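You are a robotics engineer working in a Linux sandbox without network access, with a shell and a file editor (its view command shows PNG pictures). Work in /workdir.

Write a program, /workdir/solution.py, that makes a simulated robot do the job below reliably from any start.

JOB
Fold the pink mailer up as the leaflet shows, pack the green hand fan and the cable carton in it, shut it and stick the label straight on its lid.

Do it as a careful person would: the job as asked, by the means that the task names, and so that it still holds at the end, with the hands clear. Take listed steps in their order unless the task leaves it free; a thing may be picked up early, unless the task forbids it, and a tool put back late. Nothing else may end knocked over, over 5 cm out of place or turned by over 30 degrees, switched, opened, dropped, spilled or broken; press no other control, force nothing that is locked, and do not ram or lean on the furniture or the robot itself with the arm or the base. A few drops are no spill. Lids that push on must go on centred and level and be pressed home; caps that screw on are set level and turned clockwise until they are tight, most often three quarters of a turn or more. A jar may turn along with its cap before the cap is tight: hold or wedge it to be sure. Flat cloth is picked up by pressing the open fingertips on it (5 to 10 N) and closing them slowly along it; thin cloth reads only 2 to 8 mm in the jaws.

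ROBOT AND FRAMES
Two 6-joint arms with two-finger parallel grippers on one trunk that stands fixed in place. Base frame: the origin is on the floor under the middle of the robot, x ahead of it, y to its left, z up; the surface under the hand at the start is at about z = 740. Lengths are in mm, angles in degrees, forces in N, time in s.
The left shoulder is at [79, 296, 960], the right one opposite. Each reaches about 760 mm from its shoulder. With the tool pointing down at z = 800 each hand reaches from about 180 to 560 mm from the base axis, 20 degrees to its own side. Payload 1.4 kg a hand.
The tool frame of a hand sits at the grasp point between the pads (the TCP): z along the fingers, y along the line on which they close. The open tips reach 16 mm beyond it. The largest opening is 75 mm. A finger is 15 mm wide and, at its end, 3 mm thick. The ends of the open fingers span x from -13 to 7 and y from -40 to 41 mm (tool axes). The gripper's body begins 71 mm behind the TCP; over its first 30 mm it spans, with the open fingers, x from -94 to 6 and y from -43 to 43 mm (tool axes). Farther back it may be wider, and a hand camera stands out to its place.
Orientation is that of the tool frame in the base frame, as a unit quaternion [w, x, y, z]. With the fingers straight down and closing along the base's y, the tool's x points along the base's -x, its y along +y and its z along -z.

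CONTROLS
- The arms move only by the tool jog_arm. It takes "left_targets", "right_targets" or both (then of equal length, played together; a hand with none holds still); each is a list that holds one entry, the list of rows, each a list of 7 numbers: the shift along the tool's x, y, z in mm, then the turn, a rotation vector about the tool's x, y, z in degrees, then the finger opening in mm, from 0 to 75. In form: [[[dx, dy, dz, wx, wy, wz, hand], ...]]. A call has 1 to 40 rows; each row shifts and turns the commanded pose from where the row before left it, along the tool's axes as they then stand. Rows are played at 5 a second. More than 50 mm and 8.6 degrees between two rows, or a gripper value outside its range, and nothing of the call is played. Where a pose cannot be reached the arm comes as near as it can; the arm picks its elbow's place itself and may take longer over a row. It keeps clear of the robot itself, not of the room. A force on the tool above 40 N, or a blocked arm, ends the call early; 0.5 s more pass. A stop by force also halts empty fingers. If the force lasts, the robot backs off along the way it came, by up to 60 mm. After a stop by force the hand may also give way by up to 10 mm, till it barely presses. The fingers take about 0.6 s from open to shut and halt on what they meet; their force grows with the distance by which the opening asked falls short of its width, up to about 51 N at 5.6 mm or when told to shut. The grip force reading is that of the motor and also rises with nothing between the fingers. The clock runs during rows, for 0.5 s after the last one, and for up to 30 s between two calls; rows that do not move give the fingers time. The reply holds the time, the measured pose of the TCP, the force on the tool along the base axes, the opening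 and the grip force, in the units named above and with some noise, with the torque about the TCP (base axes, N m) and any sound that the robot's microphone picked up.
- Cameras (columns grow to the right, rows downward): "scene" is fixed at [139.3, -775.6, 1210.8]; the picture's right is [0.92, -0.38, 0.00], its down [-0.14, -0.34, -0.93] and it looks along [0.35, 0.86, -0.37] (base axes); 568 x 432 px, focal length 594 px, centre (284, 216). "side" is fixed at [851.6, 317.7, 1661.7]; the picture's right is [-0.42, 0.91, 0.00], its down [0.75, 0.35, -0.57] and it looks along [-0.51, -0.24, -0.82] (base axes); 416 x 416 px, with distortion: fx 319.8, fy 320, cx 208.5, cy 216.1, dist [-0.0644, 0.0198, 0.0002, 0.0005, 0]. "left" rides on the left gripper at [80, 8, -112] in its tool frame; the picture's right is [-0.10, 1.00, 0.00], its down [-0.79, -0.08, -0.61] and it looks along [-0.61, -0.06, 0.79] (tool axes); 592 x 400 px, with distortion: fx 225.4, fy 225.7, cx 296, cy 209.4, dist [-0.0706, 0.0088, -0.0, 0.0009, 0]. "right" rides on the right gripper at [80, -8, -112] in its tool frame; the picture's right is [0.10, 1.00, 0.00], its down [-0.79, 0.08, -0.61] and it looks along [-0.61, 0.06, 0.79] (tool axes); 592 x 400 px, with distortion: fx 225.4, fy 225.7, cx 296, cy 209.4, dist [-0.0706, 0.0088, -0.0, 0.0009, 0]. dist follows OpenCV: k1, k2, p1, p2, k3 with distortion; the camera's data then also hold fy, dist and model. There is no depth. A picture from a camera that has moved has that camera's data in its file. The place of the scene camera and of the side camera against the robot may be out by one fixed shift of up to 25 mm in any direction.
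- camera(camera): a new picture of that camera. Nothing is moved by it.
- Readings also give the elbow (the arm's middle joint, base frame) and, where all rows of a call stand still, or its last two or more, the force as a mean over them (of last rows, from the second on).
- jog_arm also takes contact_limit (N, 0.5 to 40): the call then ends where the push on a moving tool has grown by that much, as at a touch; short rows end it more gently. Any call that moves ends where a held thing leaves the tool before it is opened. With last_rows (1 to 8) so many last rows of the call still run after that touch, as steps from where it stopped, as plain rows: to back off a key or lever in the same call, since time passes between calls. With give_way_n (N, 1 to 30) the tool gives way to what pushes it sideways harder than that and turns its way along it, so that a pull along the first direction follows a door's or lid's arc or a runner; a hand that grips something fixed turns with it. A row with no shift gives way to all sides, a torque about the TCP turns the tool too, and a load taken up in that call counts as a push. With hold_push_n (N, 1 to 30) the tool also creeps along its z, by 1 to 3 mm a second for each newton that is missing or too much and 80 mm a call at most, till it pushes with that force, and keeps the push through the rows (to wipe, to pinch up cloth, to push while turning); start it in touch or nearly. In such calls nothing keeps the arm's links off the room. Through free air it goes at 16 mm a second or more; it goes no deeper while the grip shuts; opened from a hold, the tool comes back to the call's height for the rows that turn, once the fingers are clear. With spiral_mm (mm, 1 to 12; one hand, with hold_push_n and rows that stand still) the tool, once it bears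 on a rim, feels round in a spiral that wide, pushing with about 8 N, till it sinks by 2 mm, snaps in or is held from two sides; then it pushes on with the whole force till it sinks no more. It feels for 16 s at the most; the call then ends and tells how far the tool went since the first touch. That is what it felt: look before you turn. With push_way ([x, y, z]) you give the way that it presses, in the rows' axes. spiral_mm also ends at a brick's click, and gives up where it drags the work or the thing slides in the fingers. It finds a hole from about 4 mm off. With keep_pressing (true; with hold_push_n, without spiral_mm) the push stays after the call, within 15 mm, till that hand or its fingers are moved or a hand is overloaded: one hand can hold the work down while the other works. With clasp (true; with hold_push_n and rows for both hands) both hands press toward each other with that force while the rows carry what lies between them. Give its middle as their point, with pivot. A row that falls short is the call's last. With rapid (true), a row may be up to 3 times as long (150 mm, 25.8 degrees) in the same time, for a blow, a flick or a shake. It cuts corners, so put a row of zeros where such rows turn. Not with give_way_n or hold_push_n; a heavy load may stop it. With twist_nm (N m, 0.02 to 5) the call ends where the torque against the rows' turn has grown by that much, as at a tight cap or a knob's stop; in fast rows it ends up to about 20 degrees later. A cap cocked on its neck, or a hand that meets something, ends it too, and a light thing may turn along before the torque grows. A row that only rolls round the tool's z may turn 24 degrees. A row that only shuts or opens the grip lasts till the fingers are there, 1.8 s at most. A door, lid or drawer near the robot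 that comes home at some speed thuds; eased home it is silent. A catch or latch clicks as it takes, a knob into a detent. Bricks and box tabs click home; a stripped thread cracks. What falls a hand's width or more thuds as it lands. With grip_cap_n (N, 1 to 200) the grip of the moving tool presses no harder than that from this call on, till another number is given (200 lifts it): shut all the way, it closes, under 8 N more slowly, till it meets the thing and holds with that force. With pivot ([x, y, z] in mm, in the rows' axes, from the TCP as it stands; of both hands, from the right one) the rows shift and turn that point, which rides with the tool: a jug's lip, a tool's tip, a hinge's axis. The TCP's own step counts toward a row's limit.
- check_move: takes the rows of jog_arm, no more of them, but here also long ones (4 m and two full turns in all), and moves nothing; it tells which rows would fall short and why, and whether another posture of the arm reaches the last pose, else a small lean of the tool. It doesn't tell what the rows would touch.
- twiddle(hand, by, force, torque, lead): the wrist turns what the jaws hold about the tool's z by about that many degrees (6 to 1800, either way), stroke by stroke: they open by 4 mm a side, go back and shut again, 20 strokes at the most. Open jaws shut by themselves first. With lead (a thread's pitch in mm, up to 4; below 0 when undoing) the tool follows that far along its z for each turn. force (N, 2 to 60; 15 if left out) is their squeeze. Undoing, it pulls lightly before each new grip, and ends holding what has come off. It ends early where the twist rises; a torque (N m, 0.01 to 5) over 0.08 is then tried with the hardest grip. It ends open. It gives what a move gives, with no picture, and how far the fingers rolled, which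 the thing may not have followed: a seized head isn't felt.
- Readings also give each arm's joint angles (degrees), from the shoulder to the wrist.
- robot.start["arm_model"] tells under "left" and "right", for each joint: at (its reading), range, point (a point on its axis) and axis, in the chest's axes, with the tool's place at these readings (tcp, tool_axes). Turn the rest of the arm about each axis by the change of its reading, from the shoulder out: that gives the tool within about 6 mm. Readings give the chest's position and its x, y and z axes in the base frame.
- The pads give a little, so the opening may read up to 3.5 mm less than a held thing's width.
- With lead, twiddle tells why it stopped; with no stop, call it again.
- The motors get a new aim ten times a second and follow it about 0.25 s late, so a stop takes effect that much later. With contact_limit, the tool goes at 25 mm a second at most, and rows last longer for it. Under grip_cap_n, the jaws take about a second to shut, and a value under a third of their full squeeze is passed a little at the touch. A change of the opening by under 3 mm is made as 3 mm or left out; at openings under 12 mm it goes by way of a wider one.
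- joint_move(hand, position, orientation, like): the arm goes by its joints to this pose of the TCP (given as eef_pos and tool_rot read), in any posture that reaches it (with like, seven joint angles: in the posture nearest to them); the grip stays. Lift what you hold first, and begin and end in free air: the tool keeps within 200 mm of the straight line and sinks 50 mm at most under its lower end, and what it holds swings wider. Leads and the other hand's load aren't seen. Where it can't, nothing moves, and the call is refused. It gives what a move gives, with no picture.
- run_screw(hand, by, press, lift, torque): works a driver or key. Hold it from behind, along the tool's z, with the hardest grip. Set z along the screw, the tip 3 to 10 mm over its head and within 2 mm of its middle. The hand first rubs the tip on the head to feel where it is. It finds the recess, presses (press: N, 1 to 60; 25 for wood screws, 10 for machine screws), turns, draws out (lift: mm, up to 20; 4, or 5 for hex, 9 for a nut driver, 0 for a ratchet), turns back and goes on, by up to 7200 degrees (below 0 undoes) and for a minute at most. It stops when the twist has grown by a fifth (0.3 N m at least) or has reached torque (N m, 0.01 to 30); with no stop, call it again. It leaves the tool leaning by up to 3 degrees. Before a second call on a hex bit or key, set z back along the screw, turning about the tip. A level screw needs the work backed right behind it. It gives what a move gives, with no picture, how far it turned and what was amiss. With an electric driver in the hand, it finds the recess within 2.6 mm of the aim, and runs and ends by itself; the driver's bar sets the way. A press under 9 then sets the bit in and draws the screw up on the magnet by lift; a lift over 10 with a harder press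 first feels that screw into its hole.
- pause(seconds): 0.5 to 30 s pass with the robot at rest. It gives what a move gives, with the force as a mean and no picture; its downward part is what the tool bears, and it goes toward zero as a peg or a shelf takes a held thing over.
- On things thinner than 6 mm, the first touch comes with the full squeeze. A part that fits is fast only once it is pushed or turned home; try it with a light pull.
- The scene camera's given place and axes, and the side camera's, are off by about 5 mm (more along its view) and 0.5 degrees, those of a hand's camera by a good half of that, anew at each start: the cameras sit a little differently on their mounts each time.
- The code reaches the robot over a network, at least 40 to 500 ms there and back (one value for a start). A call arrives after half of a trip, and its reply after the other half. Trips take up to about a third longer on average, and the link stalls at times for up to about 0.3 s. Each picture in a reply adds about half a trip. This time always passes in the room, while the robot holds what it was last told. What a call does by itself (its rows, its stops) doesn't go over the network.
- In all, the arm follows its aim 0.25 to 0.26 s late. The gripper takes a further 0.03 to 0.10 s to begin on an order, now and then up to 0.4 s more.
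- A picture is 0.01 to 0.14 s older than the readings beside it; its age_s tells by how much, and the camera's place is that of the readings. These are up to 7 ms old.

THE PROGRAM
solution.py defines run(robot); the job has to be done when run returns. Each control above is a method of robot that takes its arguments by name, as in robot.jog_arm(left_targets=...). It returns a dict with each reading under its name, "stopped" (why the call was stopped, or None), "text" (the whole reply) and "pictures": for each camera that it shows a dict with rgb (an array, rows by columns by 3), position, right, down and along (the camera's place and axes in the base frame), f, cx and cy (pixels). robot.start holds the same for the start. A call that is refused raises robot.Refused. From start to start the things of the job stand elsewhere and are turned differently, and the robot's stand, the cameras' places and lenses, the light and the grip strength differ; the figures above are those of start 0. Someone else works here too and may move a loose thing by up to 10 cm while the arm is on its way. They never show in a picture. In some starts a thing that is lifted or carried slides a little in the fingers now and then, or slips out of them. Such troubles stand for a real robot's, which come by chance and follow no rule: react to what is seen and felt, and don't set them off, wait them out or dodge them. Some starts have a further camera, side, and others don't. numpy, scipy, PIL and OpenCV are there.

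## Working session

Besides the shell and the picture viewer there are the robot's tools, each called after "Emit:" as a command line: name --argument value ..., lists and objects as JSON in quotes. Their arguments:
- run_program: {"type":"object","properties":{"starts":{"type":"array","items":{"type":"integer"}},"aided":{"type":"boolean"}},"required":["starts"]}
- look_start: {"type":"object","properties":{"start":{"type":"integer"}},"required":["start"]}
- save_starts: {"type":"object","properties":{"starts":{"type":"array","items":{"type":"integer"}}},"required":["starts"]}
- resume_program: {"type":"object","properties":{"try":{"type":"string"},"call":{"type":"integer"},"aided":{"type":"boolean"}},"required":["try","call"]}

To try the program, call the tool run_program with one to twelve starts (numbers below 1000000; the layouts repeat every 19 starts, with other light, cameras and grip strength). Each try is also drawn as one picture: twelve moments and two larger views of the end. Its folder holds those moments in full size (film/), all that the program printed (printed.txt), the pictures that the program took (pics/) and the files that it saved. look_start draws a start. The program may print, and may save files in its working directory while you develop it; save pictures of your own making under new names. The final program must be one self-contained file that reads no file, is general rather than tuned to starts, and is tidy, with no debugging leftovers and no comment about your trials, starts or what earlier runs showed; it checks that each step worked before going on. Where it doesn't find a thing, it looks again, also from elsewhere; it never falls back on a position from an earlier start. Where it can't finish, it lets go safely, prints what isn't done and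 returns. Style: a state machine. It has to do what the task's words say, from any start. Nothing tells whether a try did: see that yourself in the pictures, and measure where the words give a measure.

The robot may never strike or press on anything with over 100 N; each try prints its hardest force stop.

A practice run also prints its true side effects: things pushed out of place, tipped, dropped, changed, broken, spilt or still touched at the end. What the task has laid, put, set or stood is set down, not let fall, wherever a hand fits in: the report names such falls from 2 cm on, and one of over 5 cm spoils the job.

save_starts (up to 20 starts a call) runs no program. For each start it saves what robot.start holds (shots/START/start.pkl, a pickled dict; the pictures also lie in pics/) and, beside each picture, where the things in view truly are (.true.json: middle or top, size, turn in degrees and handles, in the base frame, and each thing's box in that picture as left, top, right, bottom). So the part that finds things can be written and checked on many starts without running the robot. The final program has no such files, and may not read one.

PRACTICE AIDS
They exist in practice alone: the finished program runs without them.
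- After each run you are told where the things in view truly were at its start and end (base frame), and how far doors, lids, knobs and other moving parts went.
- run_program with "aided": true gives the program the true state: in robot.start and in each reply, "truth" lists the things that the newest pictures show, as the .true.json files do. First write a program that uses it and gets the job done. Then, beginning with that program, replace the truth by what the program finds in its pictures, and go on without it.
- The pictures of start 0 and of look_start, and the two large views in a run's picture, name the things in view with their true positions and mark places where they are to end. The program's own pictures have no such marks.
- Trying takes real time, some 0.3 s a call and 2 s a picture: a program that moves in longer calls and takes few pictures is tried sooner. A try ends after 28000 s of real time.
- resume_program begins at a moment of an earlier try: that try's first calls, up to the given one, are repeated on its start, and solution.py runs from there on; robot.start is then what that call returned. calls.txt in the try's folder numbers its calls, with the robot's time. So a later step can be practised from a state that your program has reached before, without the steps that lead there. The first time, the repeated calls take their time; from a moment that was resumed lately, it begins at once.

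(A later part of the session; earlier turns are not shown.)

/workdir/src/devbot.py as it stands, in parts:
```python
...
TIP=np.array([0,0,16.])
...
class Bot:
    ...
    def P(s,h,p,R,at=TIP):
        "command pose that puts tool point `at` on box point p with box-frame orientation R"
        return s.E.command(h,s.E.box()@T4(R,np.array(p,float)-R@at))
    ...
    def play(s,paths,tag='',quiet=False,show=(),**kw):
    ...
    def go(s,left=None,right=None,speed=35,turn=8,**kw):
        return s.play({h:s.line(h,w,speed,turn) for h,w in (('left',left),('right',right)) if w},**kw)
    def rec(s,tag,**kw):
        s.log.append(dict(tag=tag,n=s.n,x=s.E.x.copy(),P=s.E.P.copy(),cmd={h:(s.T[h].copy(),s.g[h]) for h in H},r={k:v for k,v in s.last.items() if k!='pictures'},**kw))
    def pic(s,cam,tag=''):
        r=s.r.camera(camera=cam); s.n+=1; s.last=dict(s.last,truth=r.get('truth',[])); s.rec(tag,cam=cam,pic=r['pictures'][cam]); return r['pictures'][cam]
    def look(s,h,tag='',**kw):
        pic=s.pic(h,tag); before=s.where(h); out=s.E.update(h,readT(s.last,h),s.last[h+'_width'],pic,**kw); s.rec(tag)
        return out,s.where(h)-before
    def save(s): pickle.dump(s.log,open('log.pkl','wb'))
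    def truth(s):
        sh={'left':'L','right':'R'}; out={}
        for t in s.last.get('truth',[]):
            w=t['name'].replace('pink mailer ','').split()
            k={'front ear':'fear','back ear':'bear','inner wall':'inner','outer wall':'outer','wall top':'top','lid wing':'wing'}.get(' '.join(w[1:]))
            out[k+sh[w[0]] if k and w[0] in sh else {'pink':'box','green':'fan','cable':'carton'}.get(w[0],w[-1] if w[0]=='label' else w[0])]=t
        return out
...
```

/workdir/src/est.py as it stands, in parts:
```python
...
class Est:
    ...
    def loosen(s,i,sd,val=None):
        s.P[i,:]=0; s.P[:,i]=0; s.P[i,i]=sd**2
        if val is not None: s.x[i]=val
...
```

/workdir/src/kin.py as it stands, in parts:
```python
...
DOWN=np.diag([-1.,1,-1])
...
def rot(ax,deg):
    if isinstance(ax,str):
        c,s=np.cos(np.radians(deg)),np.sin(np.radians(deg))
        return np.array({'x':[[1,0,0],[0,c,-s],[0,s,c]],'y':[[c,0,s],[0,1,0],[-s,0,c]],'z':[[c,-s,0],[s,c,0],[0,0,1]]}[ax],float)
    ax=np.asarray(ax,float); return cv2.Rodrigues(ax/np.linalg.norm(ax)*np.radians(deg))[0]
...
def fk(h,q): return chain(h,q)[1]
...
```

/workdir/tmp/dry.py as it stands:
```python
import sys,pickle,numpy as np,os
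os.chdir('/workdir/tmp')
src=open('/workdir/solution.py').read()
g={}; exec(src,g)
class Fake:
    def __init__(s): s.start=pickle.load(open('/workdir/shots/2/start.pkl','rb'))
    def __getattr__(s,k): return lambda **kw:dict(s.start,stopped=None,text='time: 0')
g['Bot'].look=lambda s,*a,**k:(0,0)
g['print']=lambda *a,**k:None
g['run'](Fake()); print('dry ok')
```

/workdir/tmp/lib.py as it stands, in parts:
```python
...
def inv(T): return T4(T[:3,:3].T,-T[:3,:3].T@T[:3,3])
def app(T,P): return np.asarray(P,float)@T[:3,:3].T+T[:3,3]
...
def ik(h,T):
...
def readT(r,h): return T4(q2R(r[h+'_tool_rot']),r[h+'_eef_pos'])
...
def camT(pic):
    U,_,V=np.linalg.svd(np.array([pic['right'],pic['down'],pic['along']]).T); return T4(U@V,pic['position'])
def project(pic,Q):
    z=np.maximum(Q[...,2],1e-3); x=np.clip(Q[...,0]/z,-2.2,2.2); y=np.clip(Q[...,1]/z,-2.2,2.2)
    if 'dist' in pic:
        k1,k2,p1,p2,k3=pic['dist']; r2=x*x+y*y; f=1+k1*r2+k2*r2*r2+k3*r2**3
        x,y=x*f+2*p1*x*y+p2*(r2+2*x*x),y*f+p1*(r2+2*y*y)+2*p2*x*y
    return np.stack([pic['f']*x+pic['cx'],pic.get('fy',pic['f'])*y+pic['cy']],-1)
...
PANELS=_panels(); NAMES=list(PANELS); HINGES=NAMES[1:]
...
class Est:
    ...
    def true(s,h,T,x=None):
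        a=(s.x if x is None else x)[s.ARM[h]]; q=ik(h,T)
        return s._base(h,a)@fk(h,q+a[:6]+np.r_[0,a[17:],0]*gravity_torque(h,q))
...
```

View /workdir/tmp/a.png

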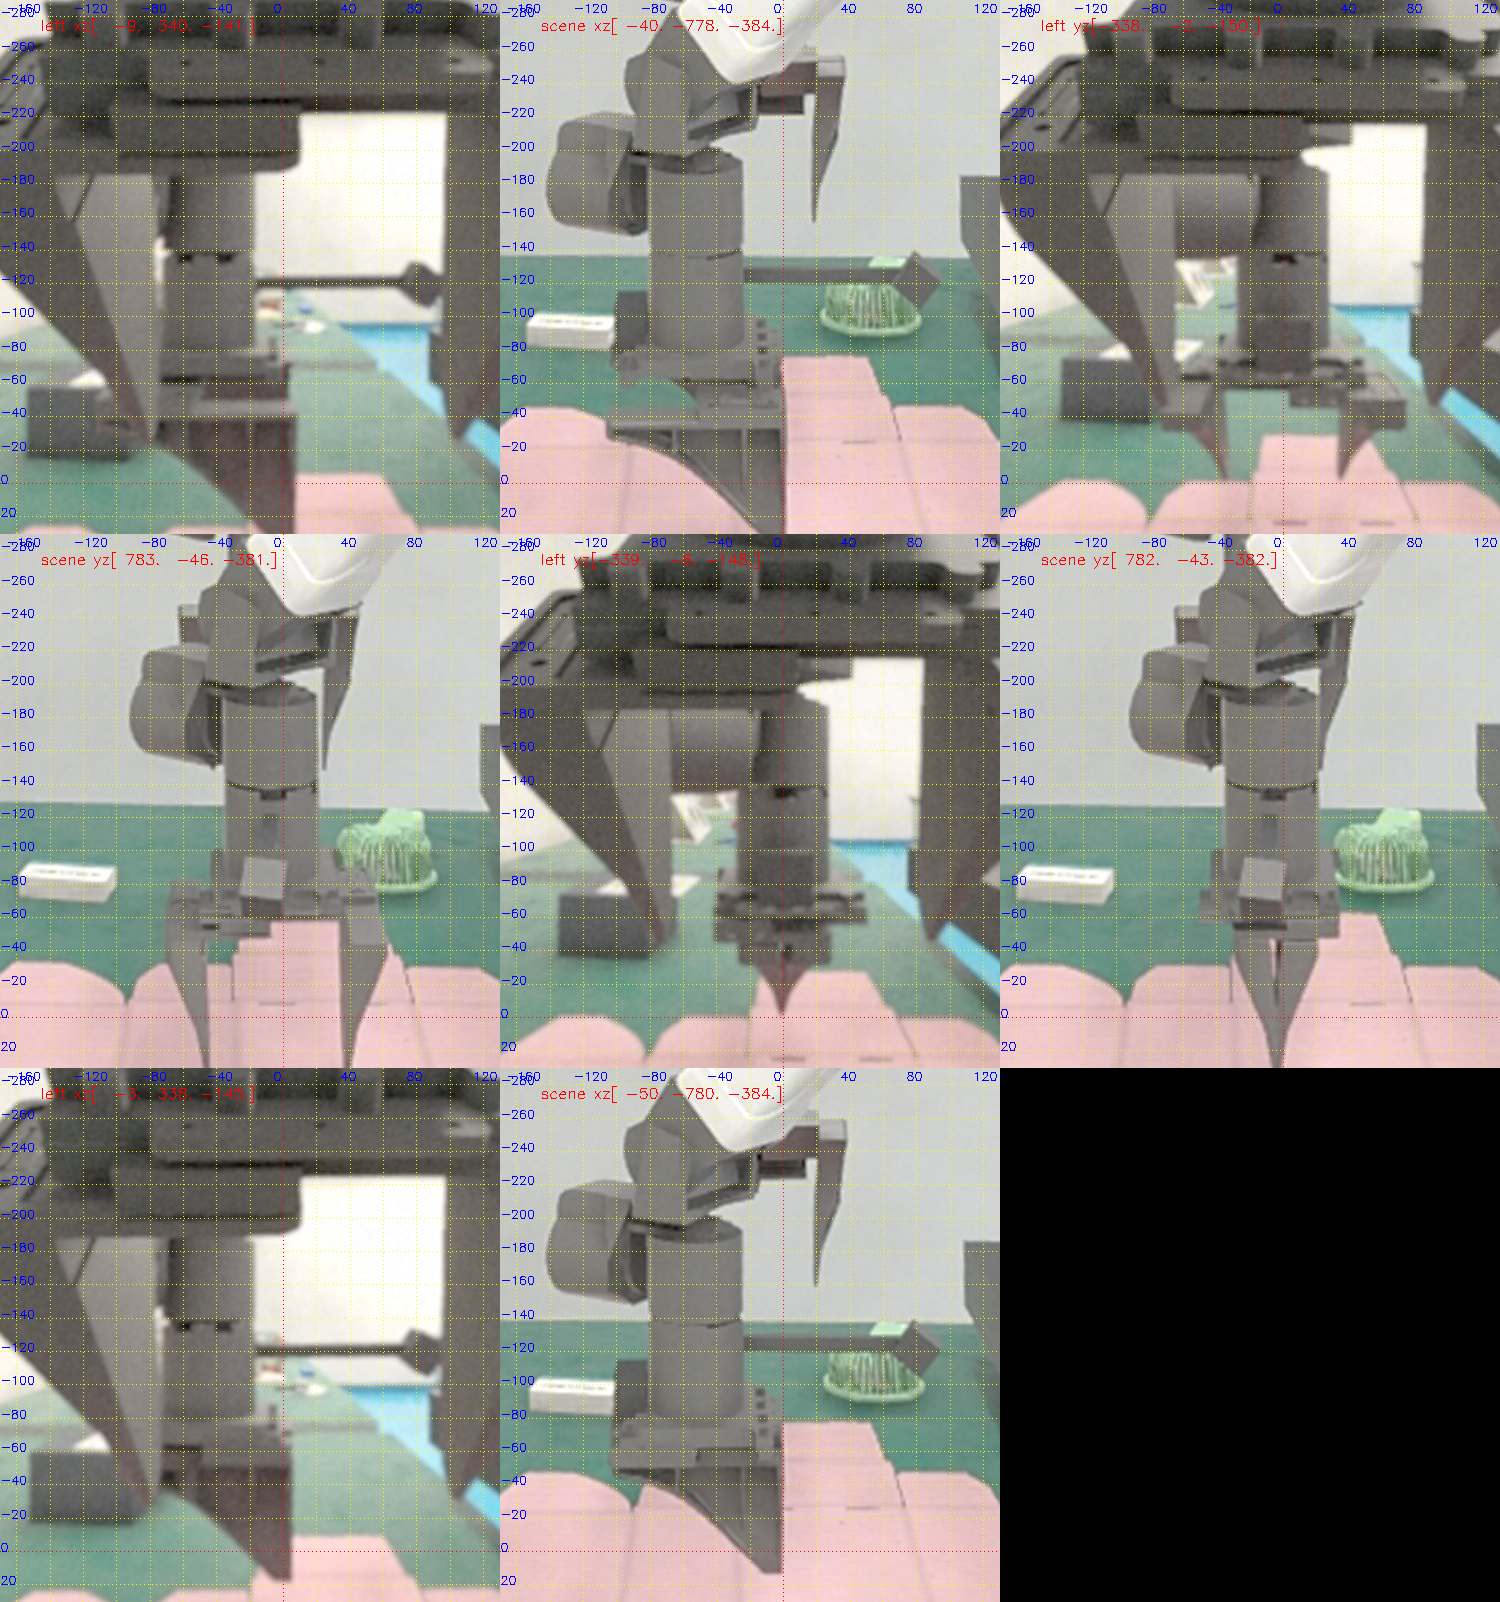

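```bash
cd /workdir
cat > src/e4.py <<'EOF'
def run(robot):
    b=Bot(robot,('005_start2',23))
    try:
        b.go(left=[b.P('left',(0,60,-28),DOWN)],tag='press')
        R=rot('x',12)@DOWN; at=TIP+[0,3,0]
        b.go(right=[(b.P('right',(0,-260,100),R,at),75),(b.P('right',(90,-185,60),R,at),75)],quiet=True)
        for k in range(3): b.E.loosen(42+k,[3,3,1][k])
        b.look('right')
        b.go(right=[(b.P('right',(90,-178,15),R,at),0)],quiet=True)
        b.go(right=[b.P('right',(90,-174,-2),R,at)],quiet=True,speed=6)
        b.go(right=[b.P('right',(90,-167+9,-2),R,at)],speed=4,tag='push',show=('box',))
        pt=lambda r,a:(90,-110-r*np.cos(np.radians(a)),r*np.sin(np.radians(a))-2)
        S=('bearR','back')
        b.go(right=[b.P('right',pt(48,a),R,at) for a in (5,10,15,20)],speed=6,tag='20',show=S)
        b.go(right=[b.P('right',pt(48,a),R,at) for a in (25,30,35,40)],speed=6,tag='40',show=S)
        b.go(right=[b.P('right',pt(44,a),R,at) for a in (45,50,55,60)],speed=6,tag='60',show=S)
        for a in (60,75,90,105,120,135):
            R=rot('x',20)@DOWN
            if a>60: b.go(right=[b.P('right',pt(42,x),R,at) for x in np.linspace(25,a,8)],speed=10,tag=f'to {a}',show=S)
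            b.go(right=[b.P('right',pt(42,x),R,at) for x in np.linspace(a,25,6)]+[b.P('right',pt(72,14),R,at)],speed=15,tag='   rel',show=S)
        robot.pause(seconds=10); b.n+=1; b.pic('right'); print(b.truth().get('bearR',{}).get('now'))
    finally: b.save()
EOF
cat src/kin.py src/est.py src/devbot.py src/e4.py > solution.py; python3 tmp/dry.py
```

```text
dry ok
```

Emit:
resume_program --try "runs/005_start2" --call 23 --aided true

```text
start 2: the program ran to its end; ended at 88 s after 22 calls; force stops 0; side effects: mb is still touched; picture: runs/010_start2/film.png
truly, at the start (base frame, mm): pink mailer middle [318.0, -10.0, 741.0], turned -92.0 degrees; green hand fan middle [248.0, 391.0, 761.0], turned -166.0 degrees; pink mailer inside top [322.0, -10.0, 743.0], turned -92.0 degrees; cable carton middle [532.0, 304.0, 749.0], turned -173.0 degrees; label middle [503.0, -377.0, 815.0], turned -97.0 degrees; pink mailer left inner wall middle [325.0, 222.0, 741.0], turned to 0.0 degrees (shut 90.0, open 0.0); pink mailer left wall top middle [324.0, 182.0, 741.0], turned to 0.0 degrees (shut 90.0, open 0.0); pink mailer left outer wall middle [322.0, 141.0, 741.0], turned to 0.0 degrees (shut 90.0, open 0.0); pink mailer left back ear middle [420.0, 125.0, 741.0], turned to 0.0 degrees (shut 90.0, open 0.0); pink mailer right front ear middle [216.0, -144.0, 741.0], turned to -0.0 degrees (shut 90.0, open 0.0); pink mailer right outer wall middle [313.0, -160.0, 741.0], turned to -0.0 degrees (shut 90.0, open 0.0); pink mailer left front ear middle [224.0, 131.0, 741.0], turned to -0.0 degrees (shut 90.0, open 0.0); pink mailer front wall middle [219.0, -7.0, 741.0], turned to 0.0 degrees (shut 90.0, open 0.0); pink mailer right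 wall top middle [312.0, -201.0, 741.0], turned to 0.0 degrees (shut 90.0, open 0.0); pink mailer right back ear middle [412.0, -150.0, 741.0], turned to 0.0 degrees (shut 90.0, open 0.0); pink mailer right inner wall middle [311.0, -242.0, 741.0], turned to 0.0 degrees (shut 90.0, open 0.0)
truly, at the end (base frame, mm): pink mailer middle [318.0, -10.0, 741.0], turned -92.0 degrees; green hand fan middle [248.0, 391.0, 761.0], turned -166.0 degrees; pink mailer inside top [322.0, -10.0, 743.0], turned -92.0 degrees; cable carton middle [532.0, 304.0, 749.0], turned -173.0 degrees; label middle [503.0, -377.0, 815.0], turned -97.0 degrees; pink mailer right back ear middle [412.0, -150.0, 742.0], turned to 1.3 degrees (shut 90.0, open 0.0); pink mailer left outer wall middle [322.0, 141.0, 741.0], turned to 0.0 degrees (shut 90.0, open 0.0); pink mailer right wall top middle [312.0, -201.0, 741.0], turned to -0.0 degrees (shut 90.0, open 0.0); pink mailer right outer wall middle [314.0, -161.0, 741.0], turned to 0.0 degrees (shut 90.0, open 0.0); pink mailer right inner wall middle [311.0, -242.0, 741.0], turned to -0.0 degrees (shut 90.0, open 0.0); pink mailer front wall middle [219.0, -7.0, 741.0], turned to 0.0 degrees (shut 90.0, open 0.0); pink mailer back wall middle [417.0, -13.0, 741.0], turned to 0.0 degrees (shut 90.0, open 0.0); pink mailer left front ear middle [224.0, 131.0, 742.0], turned to 0.0 degrees (shut 90.0, open 0.0); pink mailer left back ear middle [420.0, 125.0, 741.0], turned to 0.0 degrees (shut 90.0, open 0.0); pink mailer right lid wing middle [511.0, -146.0, 742.0], turned to -0.0 degrees (shut 90.0, open 0.0); pink mailer left wall top middle [324.0, 182.0, 742.0], turned to -0.0 degrees (shut 90.0, open 0.0)
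truly, parts that move: pink mailer left inner wall turns from 90 (shut) to 0 (open) degrees: 0 at the start, 0 to 0 on the way, -0 at the end; pink mailer left wall top turns from 90 (shut) to 0 (open) degrees: 0 at the start, 0 to 0 on the way, -0 at the end; pink mailer left outer wall turns from 90 (shut) to 0 (open) degrees: 0 at the start, 0 to 0 on the way, 0 at the end; pink mailer left back ear turns from 90 (shut) to 0 (open) degrees: 0 at the start, 0 to 0 on the way, 0 at the end; pink mailer right front ear turns from 90 (shut) to 0 (open) degrees: -0 at the start, -0 to -0 on the way, 0 at the end; pink mailer right outer wall turns from 90 (shut) to 0 (open) degrees: -0 at the start, -0 to -0 on the way, 0 at the end; pink mailer left front ear turns from 90 (shut) to 0 (open) degrees: -0 at the start, -0 to -0 on the way, 0 at the end; pink mailer front wall turns from 90 (shut) to 0 (open) degrees: 0 at the start, 0 to 0 on the way, 0 at the end
#24 press l at [-0.6 59.8  0.8] e [-0.2  0.4 29.1] F [-2.  4. 16.]
#29 push r at [  88.5 -166.9    0.2] e [-1.4 -6.1  2.8] F [-3. -3.  4.] box=[[318.0, -10.0, 741.0], -92.0, 0]
#30 20 r at [  86.3 -162.4    8.8] e [-3.8 -4.5 -5.3] F [ 0. -1. -0.] bearR=1.4 back=0.0
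#31 40 r at [  87.8 -152.8   23.8] e [-2.2 -3.1 -4.6] F [-1. -1. -1.] bearR=1.3 back=0.0
#32 60 r at [  87.  -137.7   31.4] e [-3.1 -2.9 -4.4] F [ 0. -0. -1.] bearR=1.3 back=0.0
#33    rel r at [  90.6 -181.5   14.8] e [0.6 1.3 0.5] F [ 0.  1. -1.] bearR=1.3 back=0.0
#34 to 75 r at [  87.6 -124.4   33.9] e [-2.5 -0.6 -3.8] F [ 1. -0. -0.] bearR=1.3 back=0.0
#35    rel r at [  91.2 -181.4   14.6] e [1.2 1.4 0.4] F [-2. -0.  0.] bearR=1.3 back=0.0
#36 to 90 r at [  87.7 -113.6   36.8] e [-2.4 -0.8 -2.5] F [-1. -1. -1.] bearR=1.3 back=0.0
#37    rel r at [  91.8 -180.9   15.4] e [1.8 1.9 1.2] F [1. 0. 0.] bearR=1.3 back=0.0
#38 to 105 r at [  88.9 -101.5   38.3] e [-1.1  0.5  0.9] F [-2. -1.  0.] bearR=1.3 back=0.0
#39    rel r at [  89.2 -182.2   14.3] e [-0.8  0.5 -0.1] F [ 2.  1. -2.] bearR=1.3 back=0.0
#40 to 120 r at [ 86.6 -92.7  33.6] e [-3.4 -0.9  0.2] F [-1. -2. -1.] bearR=1.3 back=0.0
#41    rel r at [  88.1 -182.2   13.6] e [-1.9  0.6 -0.7] F [ 1.  0. -1.] bearR=1.3 back=0.0
#42 to 135 r at [ 85.8 -84.6  26.9] e [-4.2 -1.4  0.3] F [-2. -1. -1.] bearR=1.3 back=0.0
#43    rel r at [  88.9 -181.8   12.8] e [-1.2  1.  -1.6] F [ 2.  2. -1.] bearR=1.3 back=0.0
1.3
```

```bash
cd /workdir; cat > src/e4.py <<'EOF'
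def run(robot):
    b=Bot(robot,('010_start2',26))
    try:
        S=('bearR','back')
        now=lambda k:b.truth().get(k,{}).get('now',-1)
        pt=lambda r,a:(90,-110-r*np.cos(np.radians(a)),r*np.sin(np.radians(a))-1)
        for name,R,at,g,push in (('outer',rot('x',12)@DOWN,TIP+[0,3,0],0,18),('outer',rot('x',0)@DOWN,TIP+[0,3,0],0,18),('outer',rot('x',25)@DOWN,TIP+[0,3,0],0,18),('cam',rot('x',15)@rot('z',-90+180)@DOWN,TIP+[7,0,0],0,18),('pad',rot('x',15)@DOWN,TIP+[0,-37.5,0],75,18)):
            if name=='cam': continue
            b.go(right=[(b.P('right',(90,-178,15),R,at),g)],quiet=True)
            b.go(right=[b.P('right',(90,-172,-1),R,at)],quiet=True,speed=6)
            b.go(right=[b.P('right',(90,-167+push,-1),R,at)],speed=5,tag=name,show=('box',))
            b.go(right=[b.P('right',pt(57-push,a),R,at) for a in (5,10,15,20,25,30)],speed=6,tag='  30',show=S)
            if name=='pad' or now('bearR')>12: break
            b.go(right=[b.P('right',pt(70,20),R,at)],quiet=True)
        b.go(right=[b.P('right',pt(38,a),R,at) for a in (35,40,45,50,55,60)],speed=6,tag='60',show=S)
        for a in (60,75,90,105,120,135):
            if a>60: b.go(right=[b.P('right',pt(42,x),R,at) for x in np.linspace(25,a,8)],speed=10,tag=f'to {a}',show=S)
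            b.go(right=[b.P('right',pt(42,x),R,at) for x in np.linspace(a,25,6)]+[b.P('right',pt(72,14),R,at)],speed=15,quiet=True); print('   rel',now('bearR'),now('back'))
        robot.pause(seconds=10); b.n+=1; b.pic('right'); print(now('bearR'))
    finally: b.save()
EOF
cat src/kin.py src/est.py src/devbot.py src/e4.py > solution.py; python3 tmp/dry.py
```

```text
dry ok
```

Emit:
resume_program --try "runs/010_start2" --call 26 --aided true

```text
start 2: the program ran to its end; ended at 109 s after 33 calls; force stops 0; side effects: mb is still touched; picture: runs/011_start2/film.png
truly, at the start (base frame, mm): pink mailer middle [318.0, -10.0, 741.0], turned -92.0 degrees; green hand fan middle [248.0, 391.0, 761.0], turned -166.0 degrees; pink mailer inside top [322.0, -10.0, 743.0], turned -92.0 degrees; cable carton middle [532.0, 304.0, 749.0], turned -173.0 degrees; label middle [503.0, -377.0, 815.0], turned -97.0 degrees; pink mailer left inner wall middle [325.0, 222.0, 741.0], turned to 0.0 degrees (shut 90.0, open 0.0); pink mailer left wall top middle [324.0, 182.0, 741.0], turned to 0.0 degrees (shut 90.0, open 0.0); pink mailer left outer wall middle [322.0, 141.0, 741.0], turned to 0.0 degrees (shut 90.0, open 0.0); pink mailer left back ear middle [420.0, 125.0, 741.0], turned to 0.0 degrees (shut 90.0, open 0.0); pink mailer right front ear middle [216.0, -144.0, 741.0], turned to -0.0 degrees (shut 90.0, open 0.0); pink mailer right outer wall middle [313.0, -160.0, 741.0], turned to -0.0 degrees (shut 90.0, open 0.0); pink mailer left front ear middle [224.0, 131.0, 741.0], turned to -0.0 degrees (shut 90.0, open 0.0); pink mailer front wall middle [219.0, -7.0, 741.0], turned to 0.0 degrees (shut 90.0, open 0.0); pink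 mailer right wall top middle [312.0, -201.0, 741.0], turned to 0.0 degrees (shut 90.0, open 0.0); pink mailer right back ear middle [412.0, -150.0, 741.0], turned to 0.0 degrees (shut 90.0, open 0.0); pink mailer right inner wall middle [311.0, -242.0, 741.0], turned to 0.0 degrees (shut 90.0, open 0.0)
truly, at the end (base frame, mm): pink mailer middle [318.0, -10.0, 741.0], turned -92.0 degrees; green hand fan middle [248.0, 391.0, 761.0], turned -166.0 degrees; pink mailer inside top [322.0, -10.0, 743.0], turned -92.0 degrees; cable carton middle [532.0, 304.0, 749.0], turned -173.0 degrees; label middle [503.0, -377.0, 815.0], turned -97.0 degrees; pink mailer right back ear middle [412.0, -150.0, 746.0], turned to 9.1 degrees (shut 90.0, open 0.0); pink mailer left outer wall middle [322.0, 141.0, 741.0], turned to 0.0 degrees (shut 90.0, open 0.0); pink mailer right outer wall middle [314.0, -161.0, 741.0], turned to 0.0 degrees (shut 90.0, open 0.0); pink mailer right wall top middle [312.0, -201.0, 741.0], turned to -0.0 degrees (shut 90.0, open 0.0); pink mailer front wall middle [219.0, -7.0, 741.0], turned to 0.0 degrees (shut 90.0, open 0.0); pink mailer back wall middle [417.0, -13.0, 741.0], turned to 0.0 degrees (shut 90.0, open 0.0); pink mailer right inner wall middle [311.0, -242.0, 741.0], turned to -0.0 degrees (shut 90.0, open 0.0); pink mailer right lid wing middle [511.0, -146.0, 742.0], turned to -0.0 degrees (shut 90.0, open 0.0); pink mailer left front ear middle [224.0, 131.0, 742.0], turned to 0.0 degrees (shut 90.0, open 0.0); pink mailer left back ear middle [420.0, 125.0, 741.0], turned to 0.0 degrees (shut 90.0, open 0.0); pink mailer left wall top middle [324.0, 182.0, 742.0], turned to -0.0 degrees (shut 90.0, open 0.0)
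truly, parts that move: pink mailer left inner wall turns from 90 (shut) to 0 (open) degrees: 0 at the start, 0 to 0 on the way, -0 at the end; pink mailer left wall top turns from 90 (shut) to 0 (open) degrees: 0 at the start, 0 to 0 on the way, -0 at the end; pink mailer left outer wall turns from 90 (shut) to 0 (open) degrees: 0 at the start, 0 to 0 on the way, 0 at the end; pink mailer left back ear turns from 90 (shut) to 0 (open) degrees: 0 at the start, 0 to 0 on the way, 0 at the end; pink mailer right front ear turns from 90 (shut) to 0 (open) degrees: -0 at the start, -0 to -0 on the way, 0 at the end; pink mailer right outer wall turns from 90 (shut) to 0 (open) degrees: -0 at the start, -0 to -0 on the way, 0 at the end; pink mailer left front ear turns from 90 (shut) to 0 (open) degrees: -0 at the start, -0 to -0 on the way, 0 at the end; pink mailer front wall turns from 90 (shut) to 0 (open) degrees: 0 at the start, 0 to 0 on the way, 0 at the end
#29 outer r at [  89.6 -166.     0.5] e [ -0.2 -14.6   2. ] F [-0. -4.  3.] box=[[318.0, -10.0, 741.0], -92.0, 0]
#30   30 r at [  89.6 -165.1   11. ] e [ -0.3 -19.   -7.2] F [ 0. -5. -2.] bearR=9.3 back=0.0
#34 outer r at [  88.  -166.7    0.5] e [ -2.  -15.2   1.2] F [-2. -4.  1.] box=[[318.0, -10.0, 741.0], -92.0, 0]
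#35   30 r at [  84.6 -157.6   13.2] e [ -5.6 -11.1  -5.8] F [-1.  0. -1.] bearR=-0.0 back=0.0
#39 outer r at [  92.7 -165.6    1.4] e [  2.9 -14.6   3.5] F [ 2. -6.  4.] box=[[318.0, -10.0, 741.0], -92.0, 0]
#40   30 r at [  88.5 -151.7   11.9] e [-1.5 -5.3 -5.5] F [ 1. -0. -1.] bearR=0.9 back=0.0
#44 pad r at [  90.1 -127.7    8.5] e [  0.3 -15.3  -0.4] F [-2. -4.  2.] box=[[318.0, -10.0, 741.0], -92.0, 0]
#45   30 r at [  90.2 -126.    19.5] e [  0.4 -18.9  -9.1] F [ 0. -4. -1.] bearR=11.4 back=0.0
#46 60 r at [  90.2 -119.9   33.9] e [  0.5 -27.9  -8.4] F [ 0. -5.  1.] bearR=28.4 back=0.0
   rel 10.8 0.0
#48 to 75 r at [ 87.5 -86.4  46.5] e [-2.6 -1.8 -3. ] F [-1. -0. -2.] bearR=10.8 back=0.0
   rel 9.4 0.0
#50 to 90 r at [ 88.8 -74.5  49.9] e [-1.2 -0.7 -0.7] F [-4. -2.  0.] bearR=9.4 back=0.0
   rel 9.4 0.0
#52 to 105 r at [ 90.9 -65.6  51.4] e [ 1.1 -2.8  2.2] F [0. 1. 0.] bearR=9.4 back=0.0
   rel 9.1 0.0
  STOP None ['right hand out of reach, approached as far as the arm can: row 18 (row 18: the arm would meet the other arm; short by 6.0 mm and 0.0 degrees)']
#54 to 120 r at [ 90.2 -59.3  48.5] e [ 0.4 -6.8  3.3] F [ 0. -0.  0.] bearR=9.1 back=0.0
   rel 9.1 0.0
  STOP None ['right hand out of reach, approached as far as the arm can: row 17 (row 17: the arm would meet the other arm; short by 4.0 mm and 0.0 degrees)']
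#56 to 135 r at [ 89.4 -59.8  48.5] e [ -0.2 -16.5   9.8] F [-1. -0. -0.] bearR=9.1 back=0.0
   rel 9.1 0.0
9.1
```

```bash
cd /workdir
cat > tmp/servo.py <<'EOF'
from lib import *
np.set_printoptions(precision=2)
for run in ('003_start0','004_start1','004_start2','009_start2','010_start2'):
    L=pickle.load(open(f'/workdir/runs/{run}/log.pkl','rb'))
    for h in H:
        prev=None;k=0
        for l in L:
            if 'cmd' not in l: continue
            c=l['cmd'][h]; c=c[0] if isinstance(c,tuple) else c
            qc=ik(h,c); qr=ik(h,readT(l['r'],h))
            if prev is not None and np.abs(qc-prev).max()>.01 and h=='right' and k<9: print(run,h[0],np.sign((qc-prev).round(1)).astype(int),qr-qc,l['tag']); k+=1
            prev=qc
EOF
cd tmp; python3 servo.py
```

```text
Traceback (most recent call last):
  File "/workdir/tmp/servo.py", line 10, in <module>
    qc=ik(h,c); qr=ik(h,readT(l['r'],h))
  File "/workdir/tmp/lib.py", line 34, in ik
    s=-SIDE[h]; R=T[:3,:3]; W=T[:3,3]-R@WRIST-[60,-300*s,960]
                  ~^^^^^^^
IndexError: too many indices for array: array is 1-dimensional, but 2 were indexed
```

```bash
cd /workdir; cat > src/e4.py <<'EOF'
def run(robot):
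    b=Bot(robot,('011_start2',46))
    try:
        now=lambda k:b.truth().get(k,{}).get('now',-1)
        pt=lambda r,a:(90,-110-r*np.cos(np.radians(a)),r*np.sin(np.radians(a)))
        R,at=rot('x',15)@DOWN,TIP+[0,-37.5,0]
        b.go(right=[b.P('right',(90,-110-57*np.cos(np.radians(a))+16,57*np.sin(np.radians(a))+8),R,at) for a in (30,35,40,45,50)],speed=6,tag='50',show=('bearR',))
        b.go(right=[b.P('right',(90,-190,55),R,at),b.P('right',(90,-260,55),R,at)],speed=10,tag='off',show=('bearR',))
        R,at=rot('x',45)@DOWN,TIP+[0,3,0]
        b.go(right=[(b.P('right',(90,-185,8),R,at),0)],quiet=True)
        for a in (60,75,90,105,120,135):
            b.go(right=[b.P('right',pt(42,x),R,at) for x in np.linspace(12,a,8)],speed=10,quiet=True); x=now('bearR')
            b.go(right=[b.P('right',pt(42,x),R,at) for x in np.linspace(a,12,6)],speed=15,quiet=True); print(a,x,'   rel',now('bearR'),now('back'))
        robot.pause(seconds=10); b.n+=1; b.pic('right'); print(now('bearR'))
        b.go(right=[b.P('right',(0,-250,120),DOWN)],left=[b.P('left',(0,120,120),DOWN)],quiet=True)
        q0={h:ik(h,b.T[h]) for h in H}
        for d in (3,3,1,-1,-1,-1,-3,-3,-3,1,1,1,3):
            for h in H: q0[h]=q0[h]+d*np.array([.5,.5,-.5,1,1,1])
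            b.play({h:[(fk(h,q0[h]),0)] for h in H},quiet=True)
            print(d,*[np.array2string(ik(h,readT(b.last,h))-q0[h],precision=2) for h in H])
    finally: b.save()
EOF
cat src/kin.py src/est.py src/devbot.py src/e4.py > solution.py; python3 tmp/dry.py
```

```text
dry ok
```

Emit:
resume_program --try "runs/011_start2" --call 46 --aided true

```text
start 2: the program ran to its end; ended at 131 s after 31 calls; force stops 0; side effects: none; picture: runs/012_start2/film.png
truly, at the start (base frame, mm): pink mailer middle [318.0, -10.0, 741.0], turned -92.0 degrees; green hand fan middle [248.0, 391.0, 761.0], turned -166.0 degrees; pink mailer inside top [322.0, -10.0, 743.0], turned -92.0 degrees; cable carton middle [532.0, 304.0, 749.0], turned -173.0 degrees; label middle [503.0, -377.0, 815.0], turned -97.0 degrees; pink mailer left inner wall middle [325.0, 222.0, 741.0], turned to 0.0 degrees (shut 90.0, open 0.0); pink mailer left wall top middle [324.0, 182.0, 741.0], turned to 0.0 degrees (shut 90.0, open 0.0); pink mailer left outer wall middle [322.0, 141.0, 741.0], turned to 0.0 degrees (shut 90.0, open 0.0); pink mailer left back ear middle [420.0, 125.0, 741.0], turned to 0.0 degrees (shut 90.0, open 0.0); pink mailer right front ear middle [216.0, -144.0, 741.0], turned to -0.0 degrees (shut 90.0, open 0.0); pink mailer right outer wall middle [313.0, -160.0, 741.0], turned to -0.0 degrees (shut 90.0, open 0.0); pink mailer left front ear middle [224.0, 131.0, 741.0], turned to -0.0 degrees (shut 90.0, open 0.0); pink mailer front wall middle [219.0, -7.0, 741.0], turned to 0.0 degrees (shut 90.0, open 0.0); pink mailer right wall top middle [312.0, -201.0, 741.0], turned to 0.0 degrees (shut 90.0, open 0.0); pink mailer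 right back ear middle [412.0, -150.0, 741.0], turned to 0.0 degrees (shut 90.0, open 0.0); pink mailer right inner wall middle [311.0, -242.0, 741.0], turned to 0.0 degrees (shut 90.0, open 0.0)
truly, at the end (base frame, mm): pink mailer middle [318.0, -9.0, 741.0], turned -92.0 degrees; green hand fan middle [248.0, 391.0, 761.0], turned -166.0 degrees; pink mailer inside top [322.0, -10.0, 743.0], turned -92.0 degrees; cable carton middle [532.0, 304.0, 749.0], turned -173.0 degrees; label middle [503.0, -377.0, 815.0], turned -97.0 degrees; pink mailer left outer wall middle [322.0, 141.0, 742.0], turned to 0.0 degrees (shut 90.0, open 0.0); pink mailer right inner wall middle [311.0, -241.0, 742.0], turned to -0.0 degrees (shut 90.0, open 0.0); pink mailer right wall top middle [312.0, -201.0, 742.0], turned to -0.0 degrees (shut 90.0, open 0.0); pink mailer left wall top middle [324.0, 182.0, 742.0], turned to -0.0 degrees (shut 90.0, open 0.0); pink mailer left front ear middle [224.0, 131.0, 742.0], turned to 0.0 degrees (shut 90.0, open 0.0); pink mailer left back ear middle [420.0, 125.0, 742.0], turned to 0.0 degrees (shut 90.0, open 0.0); pink mailer right outer wall middle [314.0, -160.0, 742.0], turned to 0.0 degrees (shut 90.0, open 0.0); pink mailer left inner wall middle [325.0, 223.0, 742.0], turned to -0.0 degrees (shut 90.0, open 0.0); pink mailer right back ear middle [412.0, -132.0, 767.0], turned to 68.3 degrees (shut 90.0, open 0.0); pink mailer right front ear middle [216.0, -144.0, 742.0], turned to 0.0 degrees (shut 90.0, open 0.0); pink mailer front wall middle [219.0, -7.0, 742.0], turned to 0.0 degrees (shut 90.0, open 0.0)
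truly, parts that move: pink mailer left inner wall turns from 90 (shut) to 0 (open) degrees: 0 at the start, 0 to 0 on the way, -0 at the end; pink mailer left wall top turns from 90 (shut) to 0 (open) degrees: 0 at the start, 0 to 0 on the way, -0 at the end; pink mailer left outer wall turns from 90 (shut) to 0 (open) degrees: 0 at the start, 0 to 0 on the way, 0 at the end; pink mailer left back ear turns from 90 (shut) to 0 (open) degrees: 0 at the start, 0 to 0 on the way, 0 at the end; pink mailer right front ear turns from 90 (shut) to 0 (open) degrees: -0 at the start, -0 to -0 on the way, 0 at the end; pink mailer right outer wall turns from 90 (shut) to 0 (open) degrees: -0 at the start, -0 to -0 on the way, 0 at the end; pink mailer left front ear turns from 90 (shut) to 0 (open) degrees: -0 at the start, -0 to -0 on the way, 0 at the end; pink mailer front wall turns from 90 (shut) to 0 (open) degrees: 0 at the start, 0 to 0 on the way, 0 at the end
#47 50 r at [  89.9 -107.5   53. ] e [ -0.  -13.4  -8.8] F [ 3. -2. -2.] bearR=51.1
#48 off r at [  89.1 -223.4   61.9] e [-0.9  0.4 -2.8] F [ 2.  0. -0.] bearR=22.2
60 50.1    rel 24.1 0.0
75 62.3    rel 29.4 0.0
90 79.8    rel 38.8 0.0
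105 97.8    rel 48.9 0.0
120 114.7    rel 58.4 0.0
135 133.2    rel 68.3 0.0
68.3
3 [-0.35 -0.24 -0.43  0.36 -0.14 -0.42] [-0.33 -0.46  0.59 -0.34 -0.11 -0.85]
3 [-0.33 -0.34 -0.1   0.29 -0.2  -0.51] [-0.36 -0.22  0.43 -0.32 -0.05 -0.75]
1 [-0.37 -0.19 -0.34  0.32 -0.35 -0.66] [-0.3  -0.32  0.48 -0.48 -0.06 -0.66]
-1 [-0.2   0.15 -0.33  0.46  0.19 -0.24] [-0.2  -0.02  0.21 -0.11  0.14 -0.45]
-1 [-0.06  0.07  0.1  -0.05  0.2  -0.1 ] [ 0.21  0.33 -0.07  0.05  0.48 -0.06]
-1 [ 0.01  0.24 -0.19  0.39  0.43  0.12] [-0.02  0.48 -0.19  0.04  0.5  -0.18]
-3 [-0.    0.35 -0.39  0.32  0.19  0.17] [ 0.04  0.28 -0.09 -0.06  0.38 -0.07]
-3 [-0.11  0.33 -0.41  0.37  0.01  0.17] [ 0.03  0.18 -0.1  -0.03  0.11 -0.52]
-3 [ 0.1   0.21 -0.47  0.38  0.32  0.29] [-0.22  0.05  0.    0.13  0.07 -0.39]
1 [-0.08 -0.24 -0.23  0.26  0.04 -0.14] [-0.38 -0.15  0.14 -0.12 -0.22 -0.79]
1 [-0.37 -0.46  0.04 -0.06 -0.15 -0.34] [-0.05  0.01 -0.12  0.06 -0.03 -0.72]
1 [-0.32 -0.31 -0.17  0.13 -0.3  -0.32] [-0.36 -0.21  0.16 -0.16 -0.36 -0.88]
3 [-0.29  0.22 -0.26  0.04 -0.31 -0.56] [-0.12 -0.35  0.11  0.06 -0.06 -0.45]
```

```bash
cd /workdir
cat > tmp/tops.py <<'EOF'
from lib import *
import json,glob
out=[]
for s in range(19):
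    st=pickle.load(open(f'/workdir/shots/{s}/start.pkl','rb')); P=st['pictures']
    X,Y=np.meshgrid(np.arange(950,50,-3.),np.arange(560,-560,-3.),indexing='ij')
    im=np.zeros(X.shape+(3,),np.uint8)
    for cam in ('scene','side'):
        if cam not in P: continue
        pic=P[cam]; Q=app(inv(camT(pic)),np.stack([X,Y,X*0+741],-1)); uv=project(pic,Q).astype(np.float32)
        r=cv2.remap(pic['rgb'],uv[...,0],uv[...,1],cv2.INTER_LINEAR); m=r.sum(2)>0; im[m]=r[m]
    im=im[...,::-1].copy()
    px=lambda p:np.int32(np.c_[(560-p[:,1])/3,(950-p[:,0])/3])
    for p in PANELS.values(): cv2.polylines(im,[px(p['poly']+[320,0])],True,(0,255,255),1)
    th={t['name']:t for f in glob.glob(f'/workdir/shots/{s}/pics/*.true.json') for t in json.load(open(f))['things']}
    for n in ('green hand fan','cable carton','label'):
        if n in th:
            t=th[n]; c=np.array([[1,1],[1,-1],[-1,-1],[-1,1]])*t['size'][:2]/2
            cv2.polylines(im,[px(c@rot('z',t['yaw'])[:2,:2].T+t['centre'][:2])],True,(0,0,255),1)
    cv2.putText(im,str(s),(5,20),0,.7,(255,255,255),2); out.append(im)
out.append(out[0]*0)
cv2.imwrite('/workdir/tmp/a.png',np.vstack([np.hstack(out[i:i+5]) for i in range(0,20,5)]))
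EOF
cd tmp; python3 tops.py
```

```text
(no output)
```

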